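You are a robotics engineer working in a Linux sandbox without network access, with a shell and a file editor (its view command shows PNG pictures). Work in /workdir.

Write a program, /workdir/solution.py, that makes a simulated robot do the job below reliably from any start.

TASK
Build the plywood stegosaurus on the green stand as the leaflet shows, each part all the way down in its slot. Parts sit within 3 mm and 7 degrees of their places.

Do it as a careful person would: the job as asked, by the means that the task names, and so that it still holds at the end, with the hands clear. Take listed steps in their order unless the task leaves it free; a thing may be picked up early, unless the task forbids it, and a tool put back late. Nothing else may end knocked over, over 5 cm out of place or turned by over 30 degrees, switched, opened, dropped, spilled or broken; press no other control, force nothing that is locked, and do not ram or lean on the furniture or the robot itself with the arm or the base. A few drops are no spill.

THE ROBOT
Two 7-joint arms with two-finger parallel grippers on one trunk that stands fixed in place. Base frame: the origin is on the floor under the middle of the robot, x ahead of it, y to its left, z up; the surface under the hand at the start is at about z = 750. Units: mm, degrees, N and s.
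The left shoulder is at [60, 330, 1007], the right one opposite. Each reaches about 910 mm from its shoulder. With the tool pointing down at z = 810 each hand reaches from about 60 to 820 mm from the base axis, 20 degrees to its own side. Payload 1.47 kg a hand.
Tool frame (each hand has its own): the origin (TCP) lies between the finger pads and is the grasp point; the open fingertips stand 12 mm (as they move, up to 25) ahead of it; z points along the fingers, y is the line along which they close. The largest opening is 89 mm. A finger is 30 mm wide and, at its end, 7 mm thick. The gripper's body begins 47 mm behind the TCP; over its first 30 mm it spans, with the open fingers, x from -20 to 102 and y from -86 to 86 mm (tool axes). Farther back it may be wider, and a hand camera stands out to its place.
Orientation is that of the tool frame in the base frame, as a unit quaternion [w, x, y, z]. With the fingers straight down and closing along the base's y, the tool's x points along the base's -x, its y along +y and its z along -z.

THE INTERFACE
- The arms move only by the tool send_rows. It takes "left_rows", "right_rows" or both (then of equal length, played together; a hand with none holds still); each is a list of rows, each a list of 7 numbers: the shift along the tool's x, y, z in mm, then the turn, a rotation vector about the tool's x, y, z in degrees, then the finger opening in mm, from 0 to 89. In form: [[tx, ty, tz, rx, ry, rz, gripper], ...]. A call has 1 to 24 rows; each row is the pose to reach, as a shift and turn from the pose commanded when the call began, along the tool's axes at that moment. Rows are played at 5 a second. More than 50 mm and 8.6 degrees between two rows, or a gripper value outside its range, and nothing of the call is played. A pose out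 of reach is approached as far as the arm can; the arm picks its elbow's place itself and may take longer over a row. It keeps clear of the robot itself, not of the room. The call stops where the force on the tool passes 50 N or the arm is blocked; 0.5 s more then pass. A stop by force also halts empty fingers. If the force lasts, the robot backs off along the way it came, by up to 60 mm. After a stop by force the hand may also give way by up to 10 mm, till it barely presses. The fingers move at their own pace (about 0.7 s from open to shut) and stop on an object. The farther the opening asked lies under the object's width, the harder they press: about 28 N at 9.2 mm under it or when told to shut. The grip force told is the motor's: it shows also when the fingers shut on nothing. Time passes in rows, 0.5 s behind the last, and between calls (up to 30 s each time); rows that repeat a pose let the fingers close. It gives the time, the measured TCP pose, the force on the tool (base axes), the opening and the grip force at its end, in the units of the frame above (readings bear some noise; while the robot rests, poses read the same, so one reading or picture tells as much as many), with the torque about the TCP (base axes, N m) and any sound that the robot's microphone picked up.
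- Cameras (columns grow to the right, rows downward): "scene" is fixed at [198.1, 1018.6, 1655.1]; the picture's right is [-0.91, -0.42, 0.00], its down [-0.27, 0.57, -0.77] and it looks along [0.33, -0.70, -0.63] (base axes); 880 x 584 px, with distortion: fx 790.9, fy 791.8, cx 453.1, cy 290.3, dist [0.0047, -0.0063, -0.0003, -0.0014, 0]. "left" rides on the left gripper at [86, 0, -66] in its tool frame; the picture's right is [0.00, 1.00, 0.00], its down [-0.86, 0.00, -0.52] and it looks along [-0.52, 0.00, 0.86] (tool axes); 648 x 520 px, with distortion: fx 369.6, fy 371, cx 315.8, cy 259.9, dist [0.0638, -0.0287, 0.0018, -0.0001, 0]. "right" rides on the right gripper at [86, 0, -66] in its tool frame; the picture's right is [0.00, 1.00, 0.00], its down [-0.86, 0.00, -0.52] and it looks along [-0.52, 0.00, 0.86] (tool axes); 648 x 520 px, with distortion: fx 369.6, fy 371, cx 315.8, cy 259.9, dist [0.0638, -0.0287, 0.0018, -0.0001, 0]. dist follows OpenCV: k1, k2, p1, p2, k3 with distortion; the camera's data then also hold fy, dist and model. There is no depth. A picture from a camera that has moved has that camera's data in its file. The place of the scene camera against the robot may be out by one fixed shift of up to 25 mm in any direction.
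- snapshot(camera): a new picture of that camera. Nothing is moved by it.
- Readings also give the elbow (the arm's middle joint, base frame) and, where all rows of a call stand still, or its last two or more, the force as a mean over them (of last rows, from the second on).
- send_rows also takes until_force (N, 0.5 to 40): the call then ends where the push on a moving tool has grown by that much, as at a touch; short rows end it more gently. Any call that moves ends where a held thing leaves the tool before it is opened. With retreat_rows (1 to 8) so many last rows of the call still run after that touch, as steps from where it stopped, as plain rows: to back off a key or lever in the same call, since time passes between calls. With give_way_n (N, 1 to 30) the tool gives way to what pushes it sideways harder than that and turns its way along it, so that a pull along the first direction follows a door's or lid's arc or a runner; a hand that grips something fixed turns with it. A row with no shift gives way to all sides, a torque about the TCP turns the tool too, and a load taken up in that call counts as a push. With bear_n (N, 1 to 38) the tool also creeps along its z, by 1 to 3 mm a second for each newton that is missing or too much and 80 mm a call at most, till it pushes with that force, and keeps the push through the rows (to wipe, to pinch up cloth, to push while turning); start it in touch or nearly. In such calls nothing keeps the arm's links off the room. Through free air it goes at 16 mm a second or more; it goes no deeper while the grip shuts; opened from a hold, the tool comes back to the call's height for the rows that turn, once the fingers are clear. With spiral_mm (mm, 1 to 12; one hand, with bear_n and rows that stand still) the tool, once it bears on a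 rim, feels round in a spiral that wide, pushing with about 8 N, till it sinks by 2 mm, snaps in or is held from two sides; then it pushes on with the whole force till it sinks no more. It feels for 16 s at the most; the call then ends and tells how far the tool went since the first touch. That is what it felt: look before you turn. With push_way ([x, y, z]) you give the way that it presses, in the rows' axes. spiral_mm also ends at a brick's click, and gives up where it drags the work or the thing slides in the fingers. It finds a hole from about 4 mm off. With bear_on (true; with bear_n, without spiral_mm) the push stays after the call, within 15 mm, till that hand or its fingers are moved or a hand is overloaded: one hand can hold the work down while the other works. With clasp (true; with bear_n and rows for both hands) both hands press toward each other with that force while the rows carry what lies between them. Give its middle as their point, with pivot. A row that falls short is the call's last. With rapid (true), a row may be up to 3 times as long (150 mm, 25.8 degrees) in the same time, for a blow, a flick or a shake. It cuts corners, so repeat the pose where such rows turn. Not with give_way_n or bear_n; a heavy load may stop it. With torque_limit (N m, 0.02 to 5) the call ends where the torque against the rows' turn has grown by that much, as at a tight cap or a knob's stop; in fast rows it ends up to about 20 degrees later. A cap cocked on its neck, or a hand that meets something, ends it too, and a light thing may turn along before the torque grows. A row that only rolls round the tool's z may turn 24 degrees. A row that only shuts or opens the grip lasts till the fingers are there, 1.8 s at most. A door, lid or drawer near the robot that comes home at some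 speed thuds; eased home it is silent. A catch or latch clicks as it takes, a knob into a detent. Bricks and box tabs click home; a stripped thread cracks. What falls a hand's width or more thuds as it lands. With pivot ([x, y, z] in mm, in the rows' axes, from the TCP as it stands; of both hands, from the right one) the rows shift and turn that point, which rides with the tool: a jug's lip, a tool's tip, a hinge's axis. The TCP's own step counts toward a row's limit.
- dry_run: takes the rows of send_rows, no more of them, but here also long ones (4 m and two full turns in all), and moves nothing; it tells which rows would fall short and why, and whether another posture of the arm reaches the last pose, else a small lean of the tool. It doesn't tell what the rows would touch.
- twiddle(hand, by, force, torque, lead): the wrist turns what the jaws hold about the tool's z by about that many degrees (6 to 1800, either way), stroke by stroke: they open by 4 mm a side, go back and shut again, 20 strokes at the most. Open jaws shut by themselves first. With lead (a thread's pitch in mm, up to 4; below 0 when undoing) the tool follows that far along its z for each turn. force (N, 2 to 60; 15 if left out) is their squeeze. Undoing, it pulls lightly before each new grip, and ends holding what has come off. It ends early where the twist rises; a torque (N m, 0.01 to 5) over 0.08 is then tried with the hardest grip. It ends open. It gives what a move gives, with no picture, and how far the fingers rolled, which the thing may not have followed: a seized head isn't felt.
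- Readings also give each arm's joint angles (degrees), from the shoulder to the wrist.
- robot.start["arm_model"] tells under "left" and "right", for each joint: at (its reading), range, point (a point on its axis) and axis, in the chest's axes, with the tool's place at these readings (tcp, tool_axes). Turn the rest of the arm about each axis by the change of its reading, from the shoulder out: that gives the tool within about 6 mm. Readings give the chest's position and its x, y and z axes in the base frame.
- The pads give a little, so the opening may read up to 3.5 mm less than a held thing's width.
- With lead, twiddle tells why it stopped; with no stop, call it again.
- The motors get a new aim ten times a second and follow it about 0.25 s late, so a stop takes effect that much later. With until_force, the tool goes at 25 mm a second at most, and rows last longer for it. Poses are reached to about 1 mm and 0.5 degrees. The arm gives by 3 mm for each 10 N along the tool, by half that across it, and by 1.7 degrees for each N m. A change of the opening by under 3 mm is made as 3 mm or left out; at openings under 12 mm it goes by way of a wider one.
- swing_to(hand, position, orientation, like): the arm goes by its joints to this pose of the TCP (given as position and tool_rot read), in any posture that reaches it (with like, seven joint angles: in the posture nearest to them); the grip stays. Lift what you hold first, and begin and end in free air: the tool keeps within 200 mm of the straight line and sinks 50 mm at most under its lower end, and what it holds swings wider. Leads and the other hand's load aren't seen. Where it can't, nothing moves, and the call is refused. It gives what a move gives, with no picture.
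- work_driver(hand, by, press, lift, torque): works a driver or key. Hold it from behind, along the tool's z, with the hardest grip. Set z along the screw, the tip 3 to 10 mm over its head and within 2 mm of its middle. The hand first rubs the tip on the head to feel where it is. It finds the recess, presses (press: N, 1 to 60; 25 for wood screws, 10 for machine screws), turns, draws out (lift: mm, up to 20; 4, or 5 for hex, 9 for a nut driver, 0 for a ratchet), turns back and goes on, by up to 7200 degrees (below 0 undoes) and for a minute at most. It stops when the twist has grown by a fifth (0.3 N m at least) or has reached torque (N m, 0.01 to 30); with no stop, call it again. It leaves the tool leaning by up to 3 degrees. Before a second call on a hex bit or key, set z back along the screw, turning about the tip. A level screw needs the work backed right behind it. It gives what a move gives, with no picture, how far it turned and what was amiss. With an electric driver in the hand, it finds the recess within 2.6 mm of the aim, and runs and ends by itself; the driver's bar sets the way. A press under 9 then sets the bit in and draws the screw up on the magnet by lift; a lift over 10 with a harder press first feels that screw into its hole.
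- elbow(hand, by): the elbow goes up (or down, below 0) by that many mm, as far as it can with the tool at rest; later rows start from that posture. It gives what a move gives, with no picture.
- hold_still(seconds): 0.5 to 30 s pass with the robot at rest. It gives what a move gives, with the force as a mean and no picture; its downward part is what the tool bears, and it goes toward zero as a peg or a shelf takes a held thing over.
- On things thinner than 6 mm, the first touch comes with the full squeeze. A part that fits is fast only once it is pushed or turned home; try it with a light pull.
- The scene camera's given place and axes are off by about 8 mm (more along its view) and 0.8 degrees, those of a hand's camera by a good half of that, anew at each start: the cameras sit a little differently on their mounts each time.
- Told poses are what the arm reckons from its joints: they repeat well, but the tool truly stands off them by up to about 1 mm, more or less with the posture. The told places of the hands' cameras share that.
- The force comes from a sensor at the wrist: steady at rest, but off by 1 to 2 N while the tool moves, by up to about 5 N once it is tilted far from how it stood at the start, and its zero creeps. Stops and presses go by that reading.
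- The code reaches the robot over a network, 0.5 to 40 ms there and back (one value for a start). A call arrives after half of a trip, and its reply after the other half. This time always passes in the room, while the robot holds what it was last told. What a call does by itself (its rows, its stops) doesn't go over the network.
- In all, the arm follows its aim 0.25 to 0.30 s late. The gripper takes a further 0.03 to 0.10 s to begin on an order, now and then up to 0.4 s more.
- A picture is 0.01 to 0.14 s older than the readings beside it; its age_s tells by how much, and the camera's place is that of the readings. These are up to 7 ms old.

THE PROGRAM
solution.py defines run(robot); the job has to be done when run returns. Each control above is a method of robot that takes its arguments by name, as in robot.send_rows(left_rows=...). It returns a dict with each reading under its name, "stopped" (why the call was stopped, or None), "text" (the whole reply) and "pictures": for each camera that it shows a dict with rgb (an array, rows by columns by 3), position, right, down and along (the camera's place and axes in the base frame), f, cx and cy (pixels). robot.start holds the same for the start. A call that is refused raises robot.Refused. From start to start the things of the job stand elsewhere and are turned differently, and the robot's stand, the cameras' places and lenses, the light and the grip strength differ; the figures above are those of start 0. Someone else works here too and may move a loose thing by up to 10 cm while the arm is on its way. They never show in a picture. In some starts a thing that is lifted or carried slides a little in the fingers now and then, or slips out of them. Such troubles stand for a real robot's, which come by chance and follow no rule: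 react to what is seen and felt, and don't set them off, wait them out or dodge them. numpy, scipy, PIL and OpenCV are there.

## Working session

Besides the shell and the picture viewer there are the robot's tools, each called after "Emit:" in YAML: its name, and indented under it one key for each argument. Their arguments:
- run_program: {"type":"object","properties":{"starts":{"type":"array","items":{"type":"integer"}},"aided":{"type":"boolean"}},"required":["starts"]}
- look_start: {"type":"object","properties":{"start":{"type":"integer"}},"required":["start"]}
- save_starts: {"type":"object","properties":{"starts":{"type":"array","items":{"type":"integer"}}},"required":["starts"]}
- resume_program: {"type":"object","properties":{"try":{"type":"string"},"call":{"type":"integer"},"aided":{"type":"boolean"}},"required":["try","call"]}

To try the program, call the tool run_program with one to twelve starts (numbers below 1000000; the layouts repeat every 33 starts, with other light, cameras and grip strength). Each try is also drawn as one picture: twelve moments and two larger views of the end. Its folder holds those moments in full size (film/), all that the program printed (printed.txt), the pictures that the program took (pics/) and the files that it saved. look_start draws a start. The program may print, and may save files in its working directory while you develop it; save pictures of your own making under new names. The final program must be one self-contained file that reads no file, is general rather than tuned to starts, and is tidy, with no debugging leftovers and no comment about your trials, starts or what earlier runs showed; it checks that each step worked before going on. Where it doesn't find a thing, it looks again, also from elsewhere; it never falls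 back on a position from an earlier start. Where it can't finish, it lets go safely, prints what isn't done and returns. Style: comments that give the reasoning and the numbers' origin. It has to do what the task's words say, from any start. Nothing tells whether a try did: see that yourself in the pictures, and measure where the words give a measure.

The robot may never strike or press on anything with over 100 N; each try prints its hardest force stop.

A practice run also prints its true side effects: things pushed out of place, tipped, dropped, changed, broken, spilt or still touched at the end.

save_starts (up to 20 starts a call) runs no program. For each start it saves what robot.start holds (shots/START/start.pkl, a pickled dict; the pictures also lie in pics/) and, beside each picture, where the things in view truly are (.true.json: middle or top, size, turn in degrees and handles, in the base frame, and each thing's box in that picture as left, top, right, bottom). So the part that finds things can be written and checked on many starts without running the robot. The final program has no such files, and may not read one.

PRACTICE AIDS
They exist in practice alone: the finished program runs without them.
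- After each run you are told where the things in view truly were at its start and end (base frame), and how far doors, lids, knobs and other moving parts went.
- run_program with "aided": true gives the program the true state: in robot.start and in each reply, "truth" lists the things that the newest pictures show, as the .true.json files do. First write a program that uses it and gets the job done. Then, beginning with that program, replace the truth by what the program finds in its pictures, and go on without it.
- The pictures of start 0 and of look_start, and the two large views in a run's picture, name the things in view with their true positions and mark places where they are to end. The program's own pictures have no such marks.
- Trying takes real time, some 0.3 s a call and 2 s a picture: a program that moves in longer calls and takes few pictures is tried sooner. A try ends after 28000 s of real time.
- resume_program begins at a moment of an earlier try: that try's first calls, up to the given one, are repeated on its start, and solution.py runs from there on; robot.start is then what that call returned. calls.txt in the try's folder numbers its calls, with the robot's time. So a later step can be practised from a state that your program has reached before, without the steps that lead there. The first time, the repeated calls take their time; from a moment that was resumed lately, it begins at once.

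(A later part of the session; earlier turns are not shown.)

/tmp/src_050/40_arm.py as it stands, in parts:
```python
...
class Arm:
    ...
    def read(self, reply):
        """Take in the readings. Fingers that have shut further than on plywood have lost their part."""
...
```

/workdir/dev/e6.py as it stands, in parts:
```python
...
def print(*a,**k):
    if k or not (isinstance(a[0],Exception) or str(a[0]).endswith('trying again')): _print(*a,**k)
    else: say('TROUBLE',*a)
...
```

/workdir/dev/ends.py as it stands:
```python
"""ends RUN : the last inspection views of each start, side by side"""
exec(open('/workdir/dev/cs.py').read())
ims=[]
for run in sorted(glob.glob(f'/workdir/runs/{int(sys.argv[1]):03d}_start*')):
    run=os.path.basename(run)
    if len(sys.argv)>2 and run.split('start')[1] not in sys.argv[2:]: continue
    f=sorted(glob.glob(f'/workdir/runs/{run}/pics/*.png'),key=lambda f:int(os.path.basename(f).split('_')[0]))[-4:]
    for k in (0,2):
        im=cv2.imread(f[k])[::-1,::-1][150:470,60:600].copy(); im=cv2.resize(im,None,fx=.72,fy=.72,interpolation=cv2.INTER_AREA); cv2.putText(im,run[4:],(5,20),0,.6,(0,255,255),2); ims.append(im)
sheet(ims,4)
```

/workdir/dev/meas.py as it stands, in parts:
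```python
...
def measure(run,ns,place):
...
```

Emit:
run_program:
  starts: [1037,1038,1039,1040,1041,1042,1043,1044,1045,1046,1024,1025]

```text
start 1037: the program ran to its end; ended at 1842 s after 1217 calls; force stops 0; side effects: none; picture: runs/050_start1037/film.png
truly, at the start (base frame, mm): model stand middle [484.0, 34.0, 760.0], turned 164.0 degrees; hind leg frame middle [692.0, 477.0, 815.0], turned 2.0 degrees; foreleg frame middle [695.0, 397.0, 808.0], turned 2.0 degrees; short rib middle [513.0, 349.0, 787.0], turned 2.0 degrees; small back plate middle [567.0, -202.0, 779.0], turned -106.0 degrees; small back plate middle [593.0, -293.0, 779.0], turned -106.0 degrees; plain rib middle [600.0, 473.0, 790.0], turned 2.0 degrees; long rib middle [694.0, 437.0, 796.0], turned 2.0 degrees; large back plate middle [545.0, -279.0, 784.0], turned -106.0 degrees; large back plate middle [663.0, -230.0, 784.0], turned -106.0 degrees; plain rib middle [697.0, 357.0, 790.0], turned 2.0 degrees; short rib middle [602.0, 433.0, 787.0], turned 2.0 degrees; small back plate middle [615.0, -216.0, 779.0], turned -106.0 degrees; small back plate middle [641.0, -307.0, 779.0], turned -106.0 degrees; wide bone ring middle [512.0, 389.0, 777.0], turned 2.0 degrees; wide bone ring middle [605.0, 353.0, 777.0], turned 2.0 degrees
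truly, at the end (base frame, mm): model stand middle [423.0, 59.0, 760.0], turned -92.0 degrees; hind leg frame middle [426.0, 143.0, 817.0], turned -2.0 degrees; foreleg frame middle [420.0, -25.0, 810.0], turned -2.0 degrees; short rib middle [421.0, 3.0, 851.0], turned -1.0 degrees; small back plate middle [411.0, 116.0, 886.0], turned -92.0 degrees; small back plate middle [439.0, 115.0, 886.0], turned -92.0 degrees; plain rib middle [424.0, 87.0, 856.0], turned -2.0 degrees; long rib middle [423.0, 59.0, 853.0], turned -3.0 degrees; large back plate middle [409.0, 60.0, 894.0], turned -92.0 degrees; large back plate middle [437.0, 59.0, 894.0], turned -93.0 degrees; plain rib middle [422.0, 31.0, 853.0], turned -2.0 degrees; short rib middle [425.0, 115.0, 859.0], turned -3.0 degrees; small back plate middle [407.0, 4.0, 878.0], turned -92.0 degrees; small back plate middle [435.0, 3.0, 878.0], turned -92.0 degrees; wide bone ring middle [427.0, 175.0, 849.0], turned -2.0 degrees; wide bone ring middle [419.0, -55.0, 829.0], turned -2.0 degrees
the long rib has slid too far in the fingers; trying again
the long rib can't be handed over as it is held; trying again
The stegosaurus is built.

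start 1038: the program ran to its end; ended at 1657 s after 1217 calls; force stops 0; side effects: none; picture: runs/050_start1038/film.png
truly, at the start (base frame, mm): model stand middle [529.0, 124.0, 760.0], turned -87.0 degrees; hind leg frame middle [716.0, 493.0, 815.0], turned 1.0 degrees; foreleg frame middle [718.0, 413.0, 808.0], turned 1.0 degrees; short rib middle [535.0, 368.0, 787.0], turned 1.0 degrees; small back plate middle [482.0, -239.0, 779.0], turned -66.0 degrees; small back plate middle [560.0, -292.0, 779.0], turned -66.0 degrees; plain rib middle [624.0, 491.0, 790.0], turned 1.0 degrees; long rib middle [717.0, 453.0, 796.0], turned 1.0 degrees; large back plate middle [514.0, -312.0, 784.0], turned -66.0 degrees; large back plate middle [573.0, -198.0, 784.0], turned -66.0 degrees; plain rib middle [719.0, 373.0, 790.0], turned 1.0 degrees; short rib middle [625.0, 451.0, 787.0], turned 1.0 degrees; small back plate middle [527.0, -219.0, 779.0], turned -66.0 degrees; small back plate middle [606.0, -271.0, 779.0], turned -66.0 degrees; wide bone ring middle [534.0, 408.0, 777.0], turned 1.0 degrees; wide bone ring middle [627.0, 371.0, 777.0], turned 1.0 degrees
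truly, at the end (base frame, mm): model stand middle [446.0, 30.0, 760.0], turned -88.0 degrees; hind leg frame middle [443.0, 115.0, 817.0], turned 2.0 degrees; foreleg frame middle [449.0, -54.0, 810.0], turned 2.0 degrees; short rib middle [449.0, -25.0, 851.0], turned 2.0 degrees; small back plate middle [430.0, 86.0, 886.0], turned -85.0 degrees; small back plate middle [458.0, 87.0, 886.0], turned -90.0 degrees; plain rib middle [445.0, 58.0, 856.0], turned -178.0 degrees; long rib middle [446.0, 31.0, 853.0], turned 5.0 degrees; large back plate middle [432.0, 29.0, 894.0], turned -84.0 degrees; large back plate middle [460.0, 32.0, 894.0], turned -88.0 degrees; plain rib middle [447.0, 3.0, 853.0], turned 3.0 degrees; short rib middle [444.0, 87.0, 859.0], turned 2.0 degrees; small back plate middle [435.0, -26.0, 878.0], turned -88.0 degrees; small back plate middle [463.0, -25.0, 878.0], turned -88.0 degrees; wide bone ring middle [442.0, 146.0, 849.0], turned 2.0 degrees; wide bone ring middle [451.0, -84.0, 829.0], turned 2.0 degrees
the plain rib slipped out of the fingers; trying again
The stegosaurus is built.

start 1039: the program ran to its end; ended at 1882 s after 1327 calls; force stops 0; side effects: none; picture: runs/050_start1039/film.png
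truly, at the start (base frame, mm): model stand middle [480.0, 88.0, 760.0], turned -108.0 degrees; hind leg frame middle [652.0, 538.0, 815.0], turned 3.0 degrees; foreleg frame middle [656.0, 459.0, 808.0], turned 3.0 degrees; short rib middle [475.0, 409.0, 787.0], turned 3.0 degrees; small back plate middle [518.0, -126.0, 779.0], turned -95.0 degrees; small back plate middle [561.0, -209.0, 779.0], turned -95.0 degrees; plain rib middle [560.0, 534.0, 790.0], turned 3.0 degrees; long rib middle [654.0, 498.0, 796.0], turned 3.0 degrees; large back plate middle [511.0, -206.0, 784.0], turned -95.0 degrees; large back plate middle [617.0, -134.0, 784.0], turned -95.0 degrees; plain rib middle [658.0, 419.0, 790.0], turned 3.0 degrees; short rib middle [562.0, 494.0, 787.0], turned 3.0 degrees; small back plate middle [567.0, -130.0, 779.0], turned -95.0 degrees; small back plate middle [611.0, -213.0, 779.0], turned -95.0 degrees; wide bone ring middle [473.0, 449.0, 777.0], turned 3.0 degrees; wide bone ring middle [567.0, 414.0, 777.0], turned 3.0 degrees
truly, at the end (base frame, mm): model stand middle [385.0, 106.0, 760.0], turned -91.0 degrees; hind leg frame middle [387.0, 190.0, 817.0], turned -1.0 degrees; foreleg frame middle [384.0, 22.0, 810.0], turned -1.0 degrees; short rib middle [384.0, 49.0, 851.0], turned -1.0 degrees; small back plate middle [372.0, 162.0, 886.0], turned -89.0 degrees; small back plate middle [400.0, 162.0, 886.0], turned -91.0 degrees; plain rib middle [386.0, 133.0, 856.0], turned -1.0 degrees; long rib middle [385.0, 106.0, 853.0], turned -1.0 degrees; large back plate middle [371.0, 106.0, 894.0], turned -91.0 degrees; large back plate middle [399.0, 105.0, 894.0], turned -91.0 degrees; plain rib middle [385.0, 78.0, 853.0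], turned -1.0 degrees; short rib middle [386.0, 162.0, 859.0], turned 0.0 degrees; small back plate middle [370.0, 50.0, 878.0], turned -91.0 degrees; small back plate middle [398.0, 49.0, 878.0], turned -91.0 degrees; wide bone ring middle [388.0, 222.0, 849.0], turned -2.0 degrees; wide bone ring middle [383.0, -9.0, 829.0], turned -1.0 degrees
the foreleg slipped out of the fingers; trying again
the spike fork slipped out of the fingers; trying again
the spike fork can't be handed over as it is held; trying again
the small plate slipped out of the fingers; trying again
The stegosaurus is built.

start 1040: the program ran to its end; ended at 1716 s after 1185 calls; force stops 0; side effects: none; picture: runs/050_start1040/film.png
truly, at the start (base frame, mm): model stand middle [530.0, 22.0, 760.0], turned -142.0 degrees; hind leg frame middle [739.0, 484.0, 815.0], turned 4.0 degrees; foreleg frame middle [744.0, 405.0, 808.0], turned 4.0 degrees; short rib middle [563.0, 353.0, 787.0], turned 4.0 degrees; small back plate middle [600.0, -222.0, 779.0], turned -86.0 degrees; small back plate middle [655.0, -299.0, 779.0], turned -86.0 degrees; plain rib middle [647.0, 479.0, 790.0], turned 4.0 degrees; long rib middle [742.0, 445.0, 796.0], turned 4.0 degrees; large back plate middle [605.0, -302.0, 784.0], turned -86.0 degrees; large back plate middle [700.0, -215.0, 784.0], turned -86.0 degrees; plain rib middle [747.0, 365.0, 790.0], turned 4.0 degrees; short rib middle [650.0, 439.0, 787.0], turned 4.0 degrees; small back plate middle [650.0, -219.0, 779.0], turned -86.0 degrees; small back plate middle [705.0, -295.0, 779.0], turned -86.0 degrees; wide bone ring middle [561.0, 393.0, 777.0], turned 4.0 degrees; wide bone ring middle [655.0, 359.0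, 777.0], turned 4.0 degrees
truly, at the end (base frame, mm): model stand middle [438.0, 36.0, 760.0], turned -91.0 degrees; hind leg frame middle [439.0, 120.0, 817.0], turned -1.0 degrees; foreleg frame middle [437.0, -48.0, 810.0], turned -1.0 degrees; short rib middle [437.0, -20.0, 851.0], turned -1.0 degrees; small back plate middle [425.0, 92.0, 886.0], turned -91.0 degrees; small back plate middle [453.0, 91.0, 886.0], turned -91.0 degrees; plain rib middle [439.0, 64.0, 856.0], turned -1.0 degrees; long rib middle [438.0, 36.0, 853.0], turned 0.0 degrees; large back plate middle [424.0, 36.0, 894.0], turned -91.0 degrees; large back plate middle [452.0, 35.0, 894.0], turned -90.0 degrees; plain rib middle [438.0, 8.0, 853.0], turned -1.0 degrees; short rib middle [439.0, 92.0, 859.0], turned -1.0 degrees; small back plate middle [423.0, -20.0, 878.0], turned -91.0 degrees; small back plate middle [451.0, -20.0, 878.0], turned -91.0 degrees; wide bone ring middle [439.0, 152.0, 849.0], turned 0.0 degrees; wide bone ring middle [436.0, -78.0, 829.0], turned -1.0 degrees
the long rib has slid too far in the fingers; trying again
the long rib can't be handed over as it is held; trying again
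The stegosaurus is built.

start 1041: the program ran to its end; ended at 1598 s after 1116 calls; force stops 0; side effects: none; picture: runs/050_start1041/film.png
truly, at the start (base frame, mm): model stand middle [642.0, 249.0, 760.0], turned -109.0 degrees; hind leg frame middle [800.0, 574.0, 815.0], turned -2.0 degrees; foreleg frame middle [798.0, 494.0, 808.0], turned -2.0 degrees; short rib middle [613.0, 460.0, 787.0], turned -2.0 degrees; small back plate middle [624.0, -140.0, 779.0], turned -67.0 degrees; small back plate middle [701.0, -195.0, 779.0], turned -67.0 degrees; plain rib middle [708.0, 577.0, 790.0], turned -2.0 degrees; long rib middle [799.0, 534.0, 796.0], turned -2.0 degrees; large back plate middle [655.0, -214.0, 784.0], turned -67.0 degrees; large back plate middle [716.0, -102.0, 784.0], turned -67.0 degrees; plain rib middle [796.0, 454.0, 790.0], turned -2.0 degrees; short rib middle [707.0, 537.0, 787.0], turned -2.0 degrees; small back plate middle [670.0, -121.0, 779.0], turned -67.0 degrees; small back plate middle [747.0, -175.0, 779.0], turned -67.0 degrees; wide bone ring middle [614.0, 500.0, 777.0], turned -2.0 degrees; wide bone ring middle [704.0, 457.0, 777.0], turned -2.0 degrees
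truly, at the end (base frame, mm): model stand middle [439.0, 36.0, 760.0], turned -93.0 degrees; hind leg frame middle [444.0, 119.0, 817.0], turned -4.0 degrees; foreleg frame middle [434.0, -48.0, 810.0], turned -3.0 degrees; short rib middle [436.0, -20.0, 851.0], turned -6.0 degrees; small back plate middle [429.0, 93.0, 886.0], turned -93.0 degrees; small back plate middle [457.0, 91.0, 886.0], turned -94.0 degrees; plain rib middle [441.0, 64.0, 856.0], turned -3.0 degrees; long rib middle [440.0, 36.0, 853.0], turned -5.0 degrees; large back plate middle [426.0, 37.0, 894.0], turned -94.0 degrees; large back plate middle [454.0, 34.0, 894.0], turned -95.0 degrees; plain rib middle [438.0, 8.0, 853.0], turned -3.0 degrees; short rib middle [443.0, 92.0, 859.0], turned -4.0 degrees; small back plate middle [422.0, -19.0, 878.0], turned -94.0 degrees; small back plate middle [450.0, -21.0, 878.0], turned -96.0 degrees; wide bone ring middle [446.0, 151.0, 849.0], turned -3.0 degrees; wide bone ring middle [433.0, -78.0, 829.0], turned -3.0 degrees
The stegosaurus is built.

start 1042: the program ran to its end; ended at 2247 s after 1485 calls; force stops 0; side effects: none; picture: runs/050_start1042/film.png
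truly, at the start (base frame, mm): model stand middle [538.0, 115.0, 760.0], turned 79.0 degrees; hind leg frame middle [689.0, 492.0, 815.0], turned 0.0 degrees; foreleg frame middle [689.0, 412.0, 808.0], turned 0.0 degrees; short rib middle [505.0, 372.0, 787.0], turned 0.0 degrees; small back plate middle [583.0, -221.0, 779.0], turned -82.0 degrees; small back plate middle [644.0, -294.0, 779.0], turned -82.0 degrees; plain rib middle [597.0, 492.0, 790.0], turned 0.0 degrees; long rib middle [689.0, 452.0, 796.0], turned 0.0 degrees; large back plate middle [594.0, -301.0, 784.0], turned -82.0 degrees; large back plate middle [682.0, -208.0, 784.0], turned -82.0 degrees; plain rib middle [689.0, 372.0, 790.0], turned 0.0 degrees; short rib middle [597.0, 452.0, 787.0], turned 0.0 degrees; small back plate middle [633.0, -215.0, 779.0], turned -82.0 degrees; small back plate middle [693.0, -287.0, 779.0], turned -82.0 degrees; wide bone ring middle [505.0, 412.0, 777.0], turned 0.0 degrees; wide bone ring middle [597.0, 372.0, 777.0], turned 0.0 degrees
truly, at the end (base frame, mm): model stand middle [457.0, 56.0, 760.0], turned -86.0 degrees; hind leg frame middle [451.0, 140.0, 817.0], turned 4.0 degrees; foreleg frame middle [464.0, -27.0, 810.0], turned 4.0 degrees; short rib middle [462.0, 1.0, 851.0], turned 6.0 degrees; small back plate middle [440.0, 111.0, 886.0], turned -84.0 degrees; small back plate middle [468.0, 113.0, 886.0], turned -87.0 degrees; plain rib middle [456.0, 84.0, 856.0], turned 4.0 degrees; long rib middle [458.0, 56.0, 853.0], turned 4.0 degrees; large back plate middle [444.0, 55.0, 894.0], turned -86.0 degrees; large back plate middle [472.0, 57.0, 894.0], turned -86.0 degrees; plain rib middle [460.0, 28.0, 853.0], turned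 4.0 degrees; short rib middle [454.0, 112.0, 859.0], turned 5.0 degrees; small back plate middle [448.0, -1.0, 878.0], turned -83.0 degrees; small back plate middle [476.0, 2.0, 878.0], turned -87.0 degrees; wide bone ring middle [449.0, 172.0, 849.0], turned 4.0 degrees; wide bone ring middle [467.0, -57.0, 829.0], turned 4.0 degrees
the short rib slipped out of the fingers; trying again
the short rib has slid too far in the fingers; trying again
the short rib can't be handed over as it is held; trying again
the narrow ring has slid too far in the fingers; trying again
the narrow ring can't be handed over as it is held; trying again
the spike fork slipped out of the fingers; trying again
the spike fork slipped out of the fingers; trying again
The stegosaurus is built.

start 1043: the program ran to its end; ended at 1660 s after 1154 calls; force stops 0; side effects: none; picture: runs/050_start1043/film.png
truly, at the start (base frame, mm): model stand middle [494.0, 143.0, 760.0], turned 59.0 degrees; hind leg frame middle [681.0, 466.0, 815.0], turned -4.0 degrees; foreleg frame middle [676.0, 386.0, 808.0], turned -4.0 degrees; short rib middle [490.0, 358.0, 787.0], turned -4.0 degrees; small back plate middle [567.0, -272.0, 779.0], turned -58.0 degrees; small back plate middle [652.0, -314.0, 779.0], turned -58.0 degrees; plain rib middle [589.0, 472.0, 790.0], turned -4.0 degrees; long rib middle [678.0, 426.0, 796.0], turned -4.0 degrees; large back plate middle [609.0, -340.0, 784.0], turned -58.0 degrees; large back plate middle [652.0, -219.0, 784.0], turned -58.0 degrees; plain rib middle [673.0, 346.0, 790.0], turned -4.0 degrees; short rib middle [587.0, 432.0, 787.0], turned -4.0 degrees; small back plate middle [610.0, -245.0, 779.0], turned -58.0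 degrees; small back plate middle [694.0, -287.0, 779.0], turned -58.0 degrees; wide bone ring middle [492.0, 398.0, 777.0], turned -4.0 degrees; wide bone ring middle [581.0, 352.0, 777.0], turned -4.0 degrees
truly, at the end (base frame, mm): model stand middle [439.0, 8.0, 760.0], turned -88.0 degrees; hind leg frame middle [436.0, 91.0, 817.0], turned 2.0 degrees; foreleg frame middle [443.0, -76.0, 810.0], turned 2.0 degrees; short rib middle [441.0, -48.0, 851.0], turned 1.0 degrees; small back plate middle [423.0, 63.0, 886.0], turned -88.0 degrees; small back plate middle [451.0, 64.0, 886.0], turned -87.0 degrees; plain rib middle [438.0, 36.0, 856.0], turned 2.0 degrees; long rib middle [440.0, 8.0, 853.0], turned 1.0 degrees; large back plate middle [426.0, 7.0, 894.0], turned -88.0 degrees; large back plate middle [454.0, 8.0, 894.0], turned -89.0 degrees; plain rib middle [440.0, -20.0, 853.0], turned 2.0 degrees; short rib middle [437.0, 63.0, 859.0], turned 3.0 degrees; small back plate middle [427.0, -49.0, 878.0], turned -87.0 degrees; small back plate middle [455.0, -48.0, 878.0], turned -89.0 degrees; wide bone ring middle [435.0, 124.0, 849.0], turned 2.0 degrees; wide bone ring middle [444.0, -107.0, 829.0], turned 2.0 degrees
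The stegosaurus is built.

start 1044: the program ran to its end; ended at 1766 s after 1192 calls; force stops 0; side effects: none; picture: runs/050_start1044/film.png
truly, at the start (base frame, mm): model stand middle [566.0, 3.0, 760.0], turned 124.0 degrees; hind leg frame middle [749.0, 466.0, 815.0], turned -3.0 degrees; foreleg frame middle [745.0, 386.0, 808.0], turned -3.0 degrees; short rib middle [559.0, 354.0, 787.0], turned -3.0 degrees; small back plate middle [625.0, -234.0, 779.0], turned -84.0 degrees; small back plate middle [684.0, -308.0, 779.0], turned -84.0 degrees; plain rib middle [657.0, 470.0, 790.0], turned -3.0 degrees; long rib middle [747.0, 426.0, 796.0], turned -3.0 degrees; large back plate middle [634.0, -313.0, 784.0], turned -84.0 degrees; large back plate middle [725.0, -223.0, 784.0], turned -84.0 degrees; plain rib middle [743.0, 346.0, 790.0], turned -3.0 degrees; short rib middle [655.0, 430.0, 787.0], turned -3.0 degrees; small back plate middle [675.0, -228.0, 779.0], turned -84.0 degrees; small back plate middle [733.0, -302.0, 779.0], turned -84.0 degrees; wide bone ring middle [561.0, 394.0, 777.0], turned -3.0 degrees; wide bone ring middle [651.0, 350.0, 777.0], turned -3.0 degrees
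truly, at the end (base frame, mm): model stand middle [448.0, 22.0, 760.0], turned -91.0 degrees; hind leg frame middle [449.0, 106.0, 817.0], turned -1.0 degrees; foreleg frame middle [447.0, -61.0, 810.0], turned -1.0 degrees; short rib middle [447.0, -33.0, 851.0], turned -3.0 degrees; small back plate middle [434.0, 78.0, 886.0], turned -91.0 degrees; small back plate middle [462.0, 78.0, 886.0], turned -91.0 degrees; plain rib middle [448.0, 50.0, 856.0], turned -1.0 degrees; long rib middle [448.0, 23.0, 853.0], turned -3.0 degrees; large back plate middle [434.0, 24.0, 894.0], turned -91.0 degrees; large back plate middle [462.0, 22.0, 894.0], turned -93.0 degrees; plain rib middle [447.0, -6.0, 853.0], turned -1.0 degrees; short rib middle [448.0, 79.0, 859.0], turned -1.0 degrees; small back plate middle [433.0, -32.0, 878.0], turned -90.0 degrees; small back plate middle [461.0, -34.0, 878.0], turned -95.0 degrees; wide bone ring middle [449.0, 139.0, 849.0], turned -1.0 degrees; wide bone ring middle [446.0, -92.0, 829.0], turned -1.0 degrees
The stegosaurus is built.

start 1045: the program ran to its end; ended at 1655 s after 1140 calls; force stops 0; side effects: none; picture: runs/050_start1045/film.png
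truly, at the start (base frame, mm): model stand middle [492.0, 183.0, 760.0], turned 173.0 degrees; hind leg frame middle [728.0, 537.0, 815.0], turned -1.0 degrees; foreleg frame middle [727.0, 457.0, 808.0], turned -1.0 degrees; short rib middle [542.0, 419.0, 787.0], turned -1.0 degrees; small back plate middle [577.0, -176.0, 779.0], turned -111.0 degrees; small back plate middle [595.0, -269.0, 779.0], turned -111.0 degrees; plain rib middle [636.0, 538.0, 790.0], turned -1.0 degrees; long rib middle [727.0, 497.0, 796.0], turned -1.0 degrees; large back plate middle [548.0, -251.0, 784.0], turned -111.0 degrees; large back plate middle [670.0, -212.0, 784.0], turned -111.0 degrees; plain rib middle [726.0, 417.0, 790.0], turned -1.0 degrees; short rib middle [635.0, 498.0, 787.0], turned -1.0 degrees; small back plate middle [624.0, -194.0, 779.0], turned -111.0 degrees; small back plate middle [641.0, -287.0, 779.0], turned -111.0 degrees; wide bone ring middle [543.0, 459.0, 777.0], turned -1.0 degrees; wide bone ring middle [634.0, 418.0, 777.0], turned -1.0 degrees
truly, at the end (base frame, mm): model stand middle [421.0, 43.0, 760.0], turned -92.0 degrees; hind leg frame middle [425.0, 127.0, 817.0], turned -2.0 degrees; foreleg frame middle [418.0, -41.0, 810.0], turned -2.0 degrees; short rib middle [419.0, -13.0, 851.0], turned -2.0 degrees; small back plate middle [409.0, 100.0, 886.0], turned -92.0 degrees; small back plate middle [437.0, 98.0, 886.0], turned -94.0 degrees; plain rib middle [422.0, 71.0, 856.0], turned -2.0 degrees; long rib middle [422.0, 43.0, 853.0], turned -2.0 degrees; large back plate middle [408.0, 44.0, 894.0], turned -92.0 degrees; large back plate middle [435.0, 42.0, 894.0], turned -92.0 degrees; plain rib middle [420.0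, 15.0, 853.0], turned -2.0 degrees; short rib middle [423.0, 99.0, 859.0], turned -4.0 degrees; small back plate middle [405.0, -12.0, 878.0], turned -92.0 degrees; small back plate middle [433.0, -14.0, 878.0], turned -92.0 degrees; wide bone ring middle [426.0, 159.0, 849.0], turned -2.0 degrees; wide bone ring middle [417.0, -71.0, 829.0], turned -3.0 degrees
The stegosaurus is built.

start 1046: the program ran to its end; ended at 1869 s after 1280 calls; force stops 0; side effects: none; picture: runs/050_start1046/film.png
truly, at the start (base frame, mm): model stand middle [544.0, 214.0, 760.0], turned -177.0 degrees; hind leg frame middle [722.0, 583.0, 815.0], turned 4.0 degrees; foreleg frame middle [728.0, 503.0, 808.0], turned 4.0 degrees; short rib middle [547.0, 451.0, 787.0], turned 4.0 degrees; small back plate middle [572.0, -155.0, 779.0], turned -69.0 degrees; small back plate middle [647.0, -212.0, 779.0], turned -69.0 degrees; plain rib middle [631.0, 577.0, 790.0], turned 4.0 degrees; long rib middle [725.0, 543.0, 796.0], turned 4.0 degrees; large back plate middle [601.0, -230.0, 784.0], turned -69.0 degrees; large back plate middle [665.0, -119.0, 784.0], turned -69.0 degrees; plain rib middle [730.0, 463.0, 790.0], turned 4.0 degrees; short rib middle [633.0, 537.0, 787.0], turned 4.0 degrees; small back plate middle [619.0, -137.0, 779.0], turned -69.0 degrees; small back plate middle [694.0, -194.0, 779.0], turned -69.0 degrees; wide bone ring middle [544.0, 491.0, 777.0], turned 4.0 degrees; wide bone ring middle [638.0, 457.0, 777.0], turned 4.0 degrees
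truly, at the end (base frame, mm): model stand middle [449.0, 66.0, 760.0], turned -93.0 degrees; hind leg frame middle [453.0, 150.0, 817.0], turned -3.0 degrees; foreleg frame middle [445.0, -18.0, 810.0], turned -3.0 degrees; short rib middle [446.0, 10.0, 851.0], turned -2.0 degrees; small back plate middle [438.0, 123.0, 886.0], turned -93.0 degrees; small back plate middle [465.0, 121.0, 886.0], turned -93.0 degrees; plain rib middle [450.0, 94.0, 856.0], turned -2.0 degrees; long rib middle [449.0, 66.0, 853.0], turned -4.0 degrees; large back plate middle [435.0, 67.0, 894.0], turned 87.0 degrees; large back plate middle [463.0, 65.0, 894.0], turned -94.0 degrees; plain rib middle [448.0, 38.0, 853.0], turned -2.0 degrees; short rib middle [452.0, 122.0, 859.0], turned -2.0 degrees; small back plate middle [432.0, 11.0, 878.0], turned -92.0 degrees; small back plate middle [461.0, 9.0, 878.0], turned -93.0 degrees; wide bone ring middle [454.0, 182.0, 849.0], turned -3.0 degrees; wide bone ring middle [444.0, -48.0, 829.0], turned -3.0 degrees
the large plate slipped out of the fingers; trying again
The stegosaurus is built.

start 1024: the program ran to its end; ended at 1650 s after 1134 calls; force stops 0; side effects: none; picture: runs/050_start1024/film.png
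truly, at the start (base frame, mm): model stand middle [502.0, 49.0, 760.0], turned 53.0 degrees; hind leg frame middle [740.0, 457.0, 815.0], turned -11.0 degrees; foreleg frame middle [725.0, 379.0, 808.0], turned -11.0 degrees; short rib middle [537.0, 374.0, 787.0], turned -11.0 degrees; small back plate middle [528.0, -250.0, 779.0], turned -87.0 degrees; small back plate middle [583.0, -327.0, 779.0], turned -87.0 degrees; plain rib middle [649.0, 474.0, 790.0], turned -11.0 degrees; long rib middle [732.0, 418.0, 796.0], turned -11.0 degrees; large back plate middle [533.0, -330.0, 784.0], turned -87.0 degrees; large back plate middle [628.0, -245.0, 784.0], turned -87.0 degrees; plain rib middle [717.0, 339.0, 790.0], turned -11.0 degrees; short rib middle [642.0, 435.0, 787.0], turned -11.0 degrees; small back plate middle [578.0, -247.0, 779.0], turned -87.0 degrees; small back plate middle [633.0, -325.0, 779.0], turned -87.0 degrees; wide bone ring middle [544.0, 413.0, 777.0], turned -11.0 degrees; wide bone ring middle [627.0, 356.0, 777.0], turned -11.0 degrees
truly, at the end (base frame, mm): model stand middle [426.0, 29.0, 760.0], turned -85.0 degrees; hind leg frame middle [419.0, 113.0, 817.0], turned 5.0 degrees; foreleg frame middle [432.0, -55.0, 810.0], turned 5.0 degrees; short rib middle [430.0, -27.0, 851.0], turned 4.0 degrees; small back plate middle [407.0, 84.0, 886.0], turned -85.0 degrees; small back plate middle [435.0, 86.0, 886.0], turned -86.0 degrees; plain rib middle [423.0, 57.0, 856.0], turned 4.0 degrees; long rib middle [426.0, 29.0, 853.0], turned 4.0 degrees; large back plate middle [411.0, 28.0, 894.0], turned -85.0 degrees; large back plate middle [440.0, 30.0, 894.0], turned -86.0 degrees; plain rib middle [427.0, 1.0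, 853.0], turned 4.0 degrees; short rib middle [421.0, 85.0, 859.0], turned 4.0 degrees; small back plate middle [416.0, -27.0, 878.0], turned -86.0 degrees; small back plate middle [444.0, -26.0, 878.0], turned -86.0 degrees; wide bone ring middle [417.0, 145.0, 849.0], turned 4.0 degrees; wide bone ring middle [434.0, -84.0, 829.0], turned 4.0 degrees
The stegosaurus is built.

start 1025: the program ran to its end; ended at 1893 s after 1235 calls; force stops 0; side effects: none; picture: runs/050_start1025/film.png
truly, at the start (base frame, mm): model stand middle [485.0, 121.0, 760.0], turned 32.0 degrees; hind leg frame middle [675.0, 578.0, 815.0], turned -4.0 degrees; foreleg frame middle [669.0, 498.0, 808.0], turned -4.0 degrees; short rib middle [482.0, 472.0, 787.0], turned -4.0 degrees; small back plate middle [522.0, -150.0, 779.0], turned -68.0 degrees; small back plate middle [598.0, -206.0, 779.0], turned -68.0 degrees; plain rib middle [583.0, 585.0, 790.0], turned -4.0 degrees; long rib middle [672.0, 538.0, 796.0], turned -4.0 degrees; large back plate middle [551.0, -225.0, 784.0], turned -68.0 degrees; large back plate middle [615.0, -113.0, 784.0], turned -68.0 degrees; plain rib middle [666.0, 458.0, 790.0], turned -4.0 degrees; short rib middle [580.0, 545.0, 787.0], turned -4.0 degrees; small back plate middle [568.0, -132.0, 779.0], turned -68.0 degrees; small back plate middle [644.0, -188.0, 779.0], turned -68.0 degrees; wide bone ring middle [485.0, 512.0, 777.0], turned -4.0 degrees; wide bone ring middle [574.0, 465.0, 777.0], turned -4.0 degrees
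truly, at the end (base frame, mm): model stand middle [446.0, 87.0, 760.0], turned -93.0 degrees; hind leg frame middle [451.0, 171.0, 817.0], turned -3.0 degrees; foreleg frame middle [441.0, 3.0, 810.0], turned -4.0 degrees; short rib middle [443.0, 31.0, 851.0], turned -4.0 degrees; small back plate middle [436.0, 144.0, 886.0], turned -95.0 degrees; small back plate middle [464.0, 142.0, 886.0], turned -93.0 degrees; plain rib middle [448.0, 115.0, 856.0], turned -3.0 degrees; long rib middle [446.0, 87.0, 853.0], turned -5.0 degrees; large back plate middle [433.0, 89.0, 894.0], turned -94.0 degrees; large back plate middle [460.0, 86.0, 894.0], turned -95.0 degrees; plain rib middle [445.0, 59.0, 853.0], turned -4.0 degrees; short rib middle [449.0, 143.0, 859.0], turned -5.0 degrees; small back plate middle [429.0, 32.0, 878.0], turned -94.0 degrees; small back plate middle [457.0, 30.0, 878.0], turned -94.0 degrees; wide bone ring middle [454.0, 203.0, 849.0], turned -4.0 degrees; wide bone ring middle [439.0, -27.0, 829.0], turned -4.0 degrees
the small plate slipped out of the fingers; trying again
The stegosaurus is built.
```

```bash
cd /workdir && export OMP_NUM_THREADS=1 && python3 dev/ends.py 050 && cat > /tmp/m50.py <<'E'
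exec(open('/workdir/dev/meas.py').read())
P={1037:(423,59,-92),1038:(446,30,-88),1039:(385,106,-91),1040:(438,36,-91),1041:(439,36,-93),1042:(457,56,-86),1043:(439,8,-88),1044:(448,22,-91),1045:(421,43,-92),1046:(449,66,-93),1024:(426,29,-85),1025:(446,87,-93)}
for s,p in P.items():
    out,*_=measure(f'050_start{s}',None,p)
    print(s,'max mm %.1f (%s)'%max((d,n) for n,d,a,m,_ in out),'max deg %.1f (%s)'%max((a,n) for n,d,a,m,_ in out),'min match %.2f (%s)'%min((m,n) for n,d,a,m,_ in out),'||',' | '.join(f'{n} {d:.1f}/{a:.1f}/{m:.2f}' for n,d,a,m,_ in out if n in('backbone','skull','narrow ring','spike fork')),flush=True)
E
python3 /tmp/m50.py
```

```text
1037 max mm 1.2 (small plate) max deg 4.0 (skull) min match 0.66 (narrow ring) || backbone 0.2/0.0/0.79 | narrow ring 0.3/0.2/0.66 | spike fork 0.2/0.4/0.80 | spike fork 0.5/0.2/0.80 | skull 0.8/4.0/0.90
1038 max mm 1.3 (small plate) max deg 3.2 (large plate) min match 0.64 (wide ring) || backbone 0.4/0.2/0.77 | narrow ring 0.7/0.2/0.69 | spike fork 0.7/0.2/0.77 | spike fork 0.8/0.5/0.80 | skull 0.2/1.1/0.91
1039 max mm 1.2 (small plate) max deg 3.9 (skull) min match 0.62 (wide ring) || backbone 0.2/0.1/0.79 | narrow ring 0.4/0.3/0.68 | spike fork 0.2/0.2/0.77 | spike fork 0.5/0.6/0.73 | skull 1.0/3.9/0.92
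1040 max mm 1.2 (small plate) max deg 3.9 (skull) min match 0.68 (narrow ring) || backbone 0.4/0.2/0.79 | narrow ring 0.3/0.6/0.68 | spike fork 0.2/0.5/0.80 | spike fork 0.4/0.3/0.77 | skull 1.2/3.9/0.91
1041 max mm 1.3 (small plate) max deg 3.9 (skull) min match 0.63 (spike fork) || backbone 0.4/0.0/0.80 | narrow ring 0.8/0.4/0.67 | spike fork 0.6/0.2/0.63 | spike fork 0.4/0.2/0.68 | skull 0.8/3.9/0.85
1042 max mm 1.3 (small plate) max deg 3.9 (skull) min match 0.65 (narrow ring) || backbone 0.2/0.2/0.80 | narrow ring 0.4/0.4/0.65 | spike fork 0.3/0.2/0.77 | spike fork 0.2/0.3/0.78 | skull 0.9/3.9/0.89
1043 max mm 1.2 (small plate) max deg 3.9 (skull) min match 0.70 (narrow ring) || backbone 0.3/0.1/0.81 | narrow ring 0.4/0.3/0.70 | spike fork 0.4/0.3/0.79 | spike fork 0.6/0.4/0.78 | skull 0.9/3.9/0.91
1044 max mm 1.3 (small plate) max deg 4.2 (small plate) min match 0.69 (narrow ring) || backbone 0.7/0.2/0.79 | narrow ring 1.0/0.2/0.69 | spike fork 1.1/0.3/0.73 | spike fork 0.7/0.3/0.80 | skull 0.7/3.9/0.89
1045 max mm 1.5 (small plate) max deg 3.9 (skull) min match 0.66 (narrow ring) || backbone 0.3/0.2/0.78 | narrow ring 0.2/0.5/0.66 | spike fork 0.2/0.4/0.80 | spike fork 0.3/0.6/0.78 | skull 0.9/3.9/0.90
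1046 max mm 1.1 (small plate) max deg 3.9 (skull) min match 0.67 (spike fork) || backbone 0.3/0.1/0.75 | narrow ring 0.5/0.4/0.69 | spike fork 1.0/0.2/0.67 | spike fork 0.7/0.1/0.72 | skull 0.8/3.9/0.88
1024 max mm 1.2 (small plate) max deg 3.8 (skull) min match 0.73 (narrow ring) || backbone 0.2/0.2/0.76 | narrow ring 0.7/0.5/0.73 | spike fork 1.0/0.6/0.76 | spike fork 0.9/0.4/0.77 | skull 0.8/3.8/0.88
1025 max mm 1.3 (small plate) max deg 4.0 (skull) min match 0.56 (narrow ring) || backbone 0.3/0.2/0.77 | narrow ring 0.7/0.2/0.56 | spike fork 1.1/0.2/0.77 | spike fork 1.1/0.3/0.79 | skull 0.9/4.0/0.92
```

```bash
cd /workdir && grep -n -i "symmetr\|mirror\|flip\|either way" solution.py | cut -c1-200; grep -n -A3 '"large plate"\|"plain rib"' solution.py | cut -c1-200 | head -50
```

```text
129:def mirrored(half):
130:    """The whole outline of a symmetrical part from its right half."""
373:    return [Slab(mirrored(HALF_OUTLINES[kind]), -PLY / 2, PLY / 2, UPRIGHT,
1830:    """All but the backbone and the skull fit either way round; the lesser turn comes first."""
2258:    """Whether the held part can be set in; one that fits either way round is counted as it suits."""
305:    "plain rib": foot_slot(34.1, 11.1) + [(16.1, 33.7), (19.1, 16.8), (17.1, 0), (23.6, 0),
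306-                                          (28.1, 22.1), (27.8, 47), (25.1, 55.9), (19.4, 61.9),
307-                                          (10.9, 64.8), (0, 65.4)],
308-    "short rib": foot_slot(25.1, 11.1) + [(14.1, 24.7), (17.1, 12.1), (15.1, 0), (21.6, 0),
--
318:    "large plate": foot_slot(0, 10.1) + [(12, 0), (23, 22), (22, 31.2), (2, 52), (0, 52)],
319-    "small plate": foot_slot(0, 10.1) + [(12, 0), (20, 17.8), (19, 25.2), (2, 42), (0, 42)],
320-}
321:FACE_PAINTS = {"spike fork": "yellow", "large plate": "red", "small plate": "orange"}
322-
323-# The backbone from tail to neck: x, its upper and its lower edge. Notches go half way through.
324-SPINE = np.array([(-218, 38, 34), (-198, 40, 22), (-172, 39, 19), (-145, 41.8, 19.8),
--
411:                  [(kind, x, y, 8) for y, row in ((-60, ("short rib", "wide ring", "plain rib")),
412-                                                  (-20, ("wide ring", "spike fork", "foreleg")),
413-                                                  (20, ("narrow ring", "short rib", "long rib")),
414:                                                  (60, ("spike fork", "plain rib", "hind leg")))
415-                   for x, kind in zip((-92, 0, 92), row)]),
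416-    "plate rack": (rack_slabs(160, 220, [(70, 2.9), (20, 2.9), (-30, 2.9), (-80, 8.4)]),
417:                   [("large plate", -40, 70, 8), ("small plate", 40, 70, 8),
418-                    ("small plate", -40, 20, 8), ("small plate", 40, 20, 8),
419:                    ("small plate", -40, -30, 8), ("large plate", 40, -30, 8)]),
420-    "holder": (holder_slabs(), [("backbone", 0, 0, 12)]),
421-}
422-
--
436:    for kind, places in (("long rib", [0]), ("plain rib", [28, -28]), ("short rib", [56, -56]),
437-                         ("wide ring", [114, -116]), ("narrow ring", [-144]), ("spike fork", [-172, -198])):
438-        steps += [(kind, 2, shift(x, 0, notch_floor(x) - slot_ceiling(kind)) @ turn(z=90)) for x in places]
439:    for kind, rib in (("large plate", 3), ("small plate", 6), ("small plate", 7)):
440-        floor = HALF_OUTLINES[steps[rib][0]][-1][1] - 13
441-        steps += [(kind, rib, shift(x, 0, floor - slot_ceiling(kind)) @ turn(z=90)) for x in (14, -14)]
442-    return steps + [("skull", 2, shift(PEG_AT, 0, 19))]  # there the peg meets the end of its socket
```

View /workdir/pics/a.png

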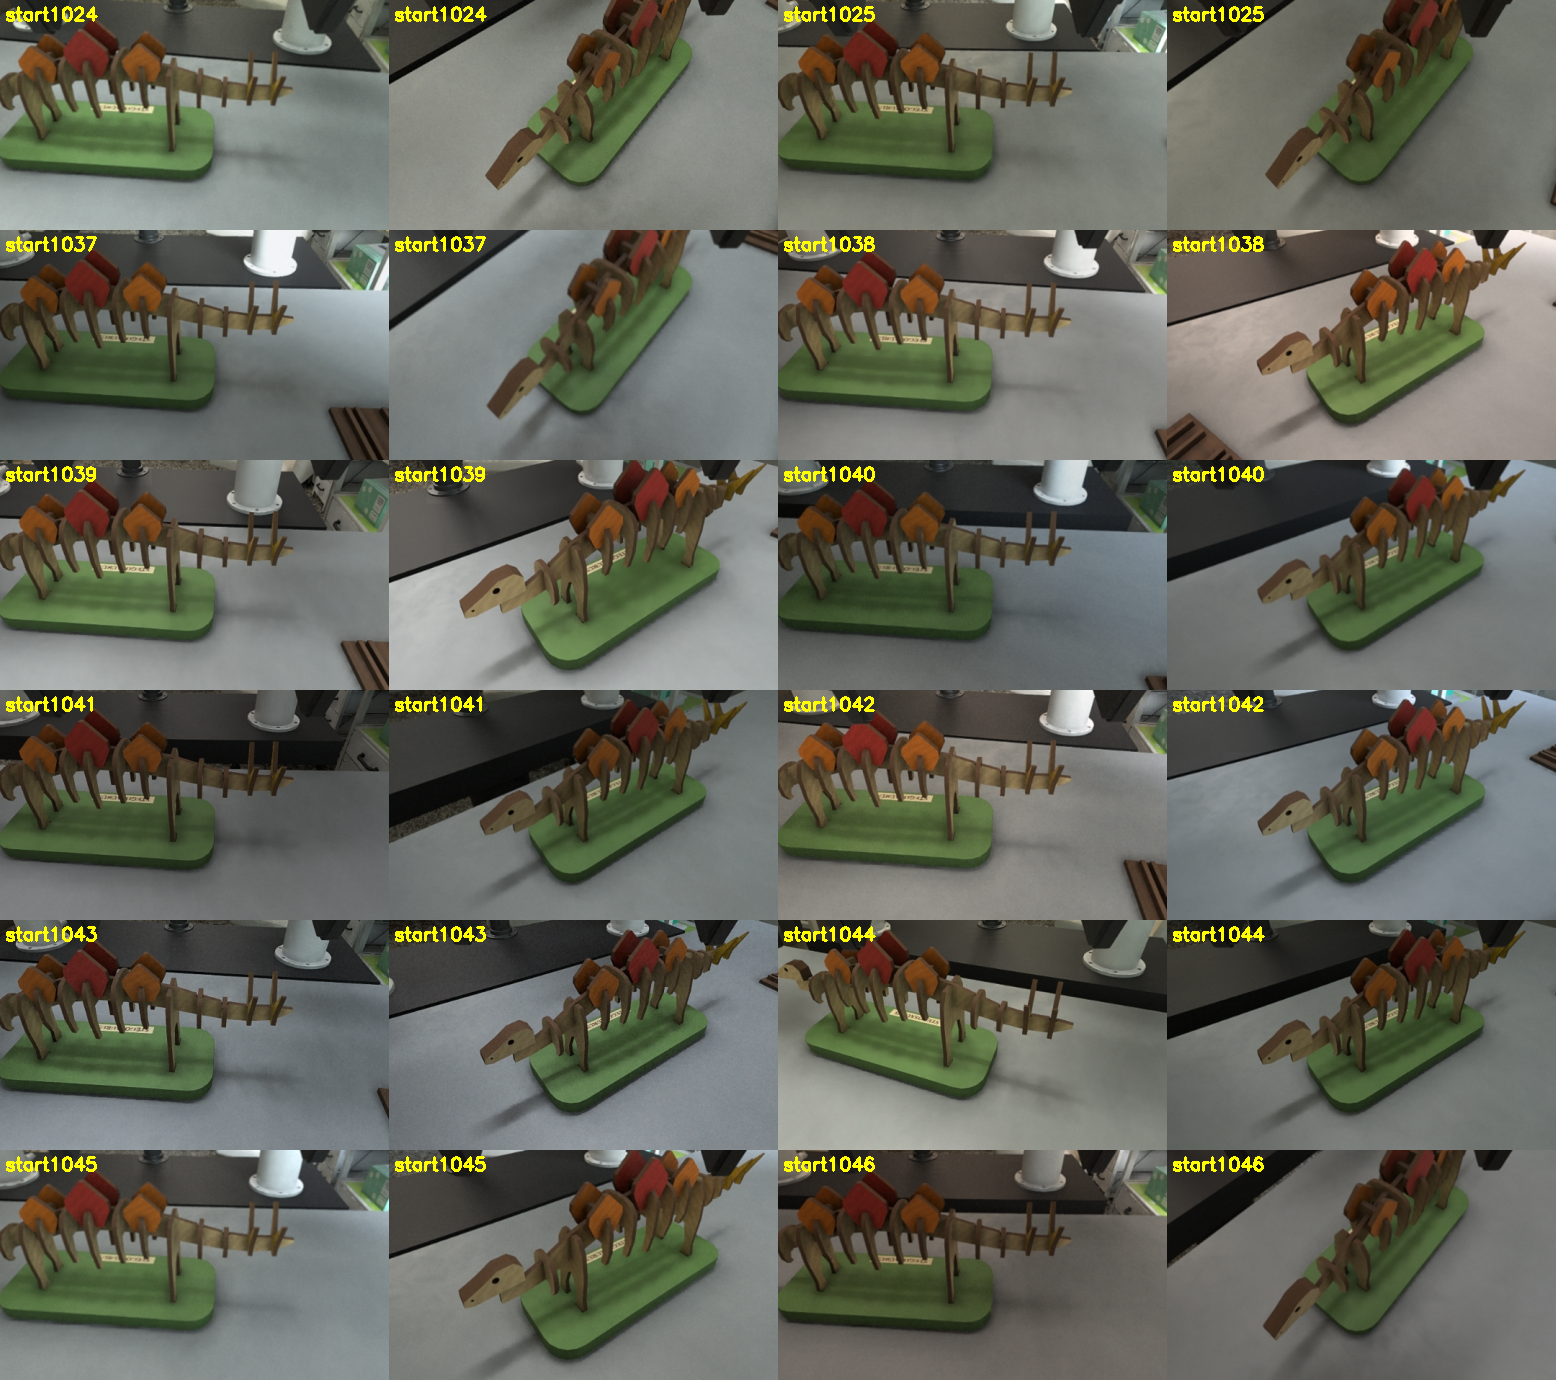

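View /workdir/runs/050_start1042/film.png

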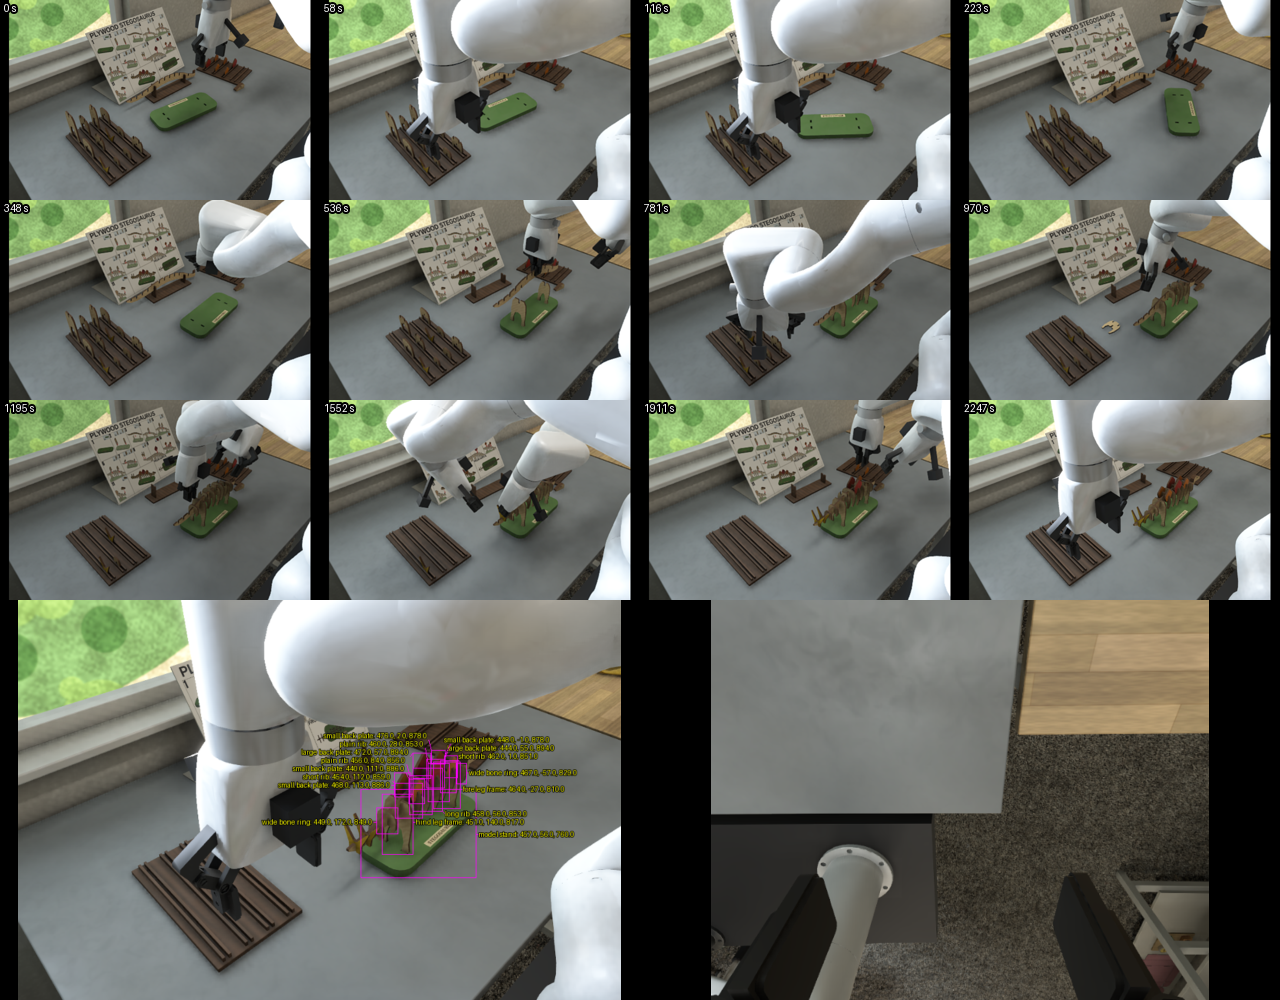

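```bash
cd /workdir && md5sum solution.py runs/050_start1025/solution.py && sed -n 1,45p solution.py && grep -n -i "open(\|pickle\|truth\|start [0-9]\|trial\|debug\|TODO" solution.py; python3 -m pyflakes solution.py 2>&1 | head
```

```text
dce92d8f466edb09ad1e7292b6b502e8  solution.py
dce92d8f466edb09ad1e7292b6b502e8  runs/050_start1025/solution.py
"""Builds the plywood stegosaurus on its green stand, in the leaflet's order.

Everything on the table is known by its shape and is found by fitting that shape's edges to the
pictures of the two hand cameras. The stand is first pushed to where both hands reach it. Then each
part is checked where it stands, taken by its faces, lined up over its slot by sight, eased down,
let go and measured. A part that slips or isn't in its place is searched for and taken again, if
need be by way of the other hand; one that others rest on is eased back where it stands. At the end
the whole model is measured once more.

Units are mm, degrees, N and s. Poses are in the robot's base frame unless a comment says otherwise.
"""

import contextlib
import copy
import functools
import heapq
import itertools

import cv2
import numpy as np
from scipy import ndimage
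from scipy.spatial import KDTree
from scipy.spatial.distance import cdist
from scipy.spatial.transform import Rotation

# ----------------------------------------------------------------------------------------------
# Poses: 4 x 4 matrices, in mm and degrees
# ----------------------------------------------------------------------------------------------


def shift(x=0.0, y=0.0, z=0.0):
    pose = np.eye(4)
    pose[:3, 3] = x, y, z
    return pose


def turn(x=0.0, y=0.0, z=0.0):
    """The pose that turns by this rotation vector."""
    pose = np.eye(4)
    pose[:3, :3] = cv2.Rodrigues(np.radians([float(x), float(y), float(z)]))[0]
    return pose


def inverse(pose):
    back = np.eye(4)
1987:def ways_into_the_open(bench, part):
2028:    plans = ((arm, *poke) for way in ways_into_the_open(bench, part)[:9] for arm in bench.nearest_arms(part.middle)
python3.13: No module named pyflakes
```

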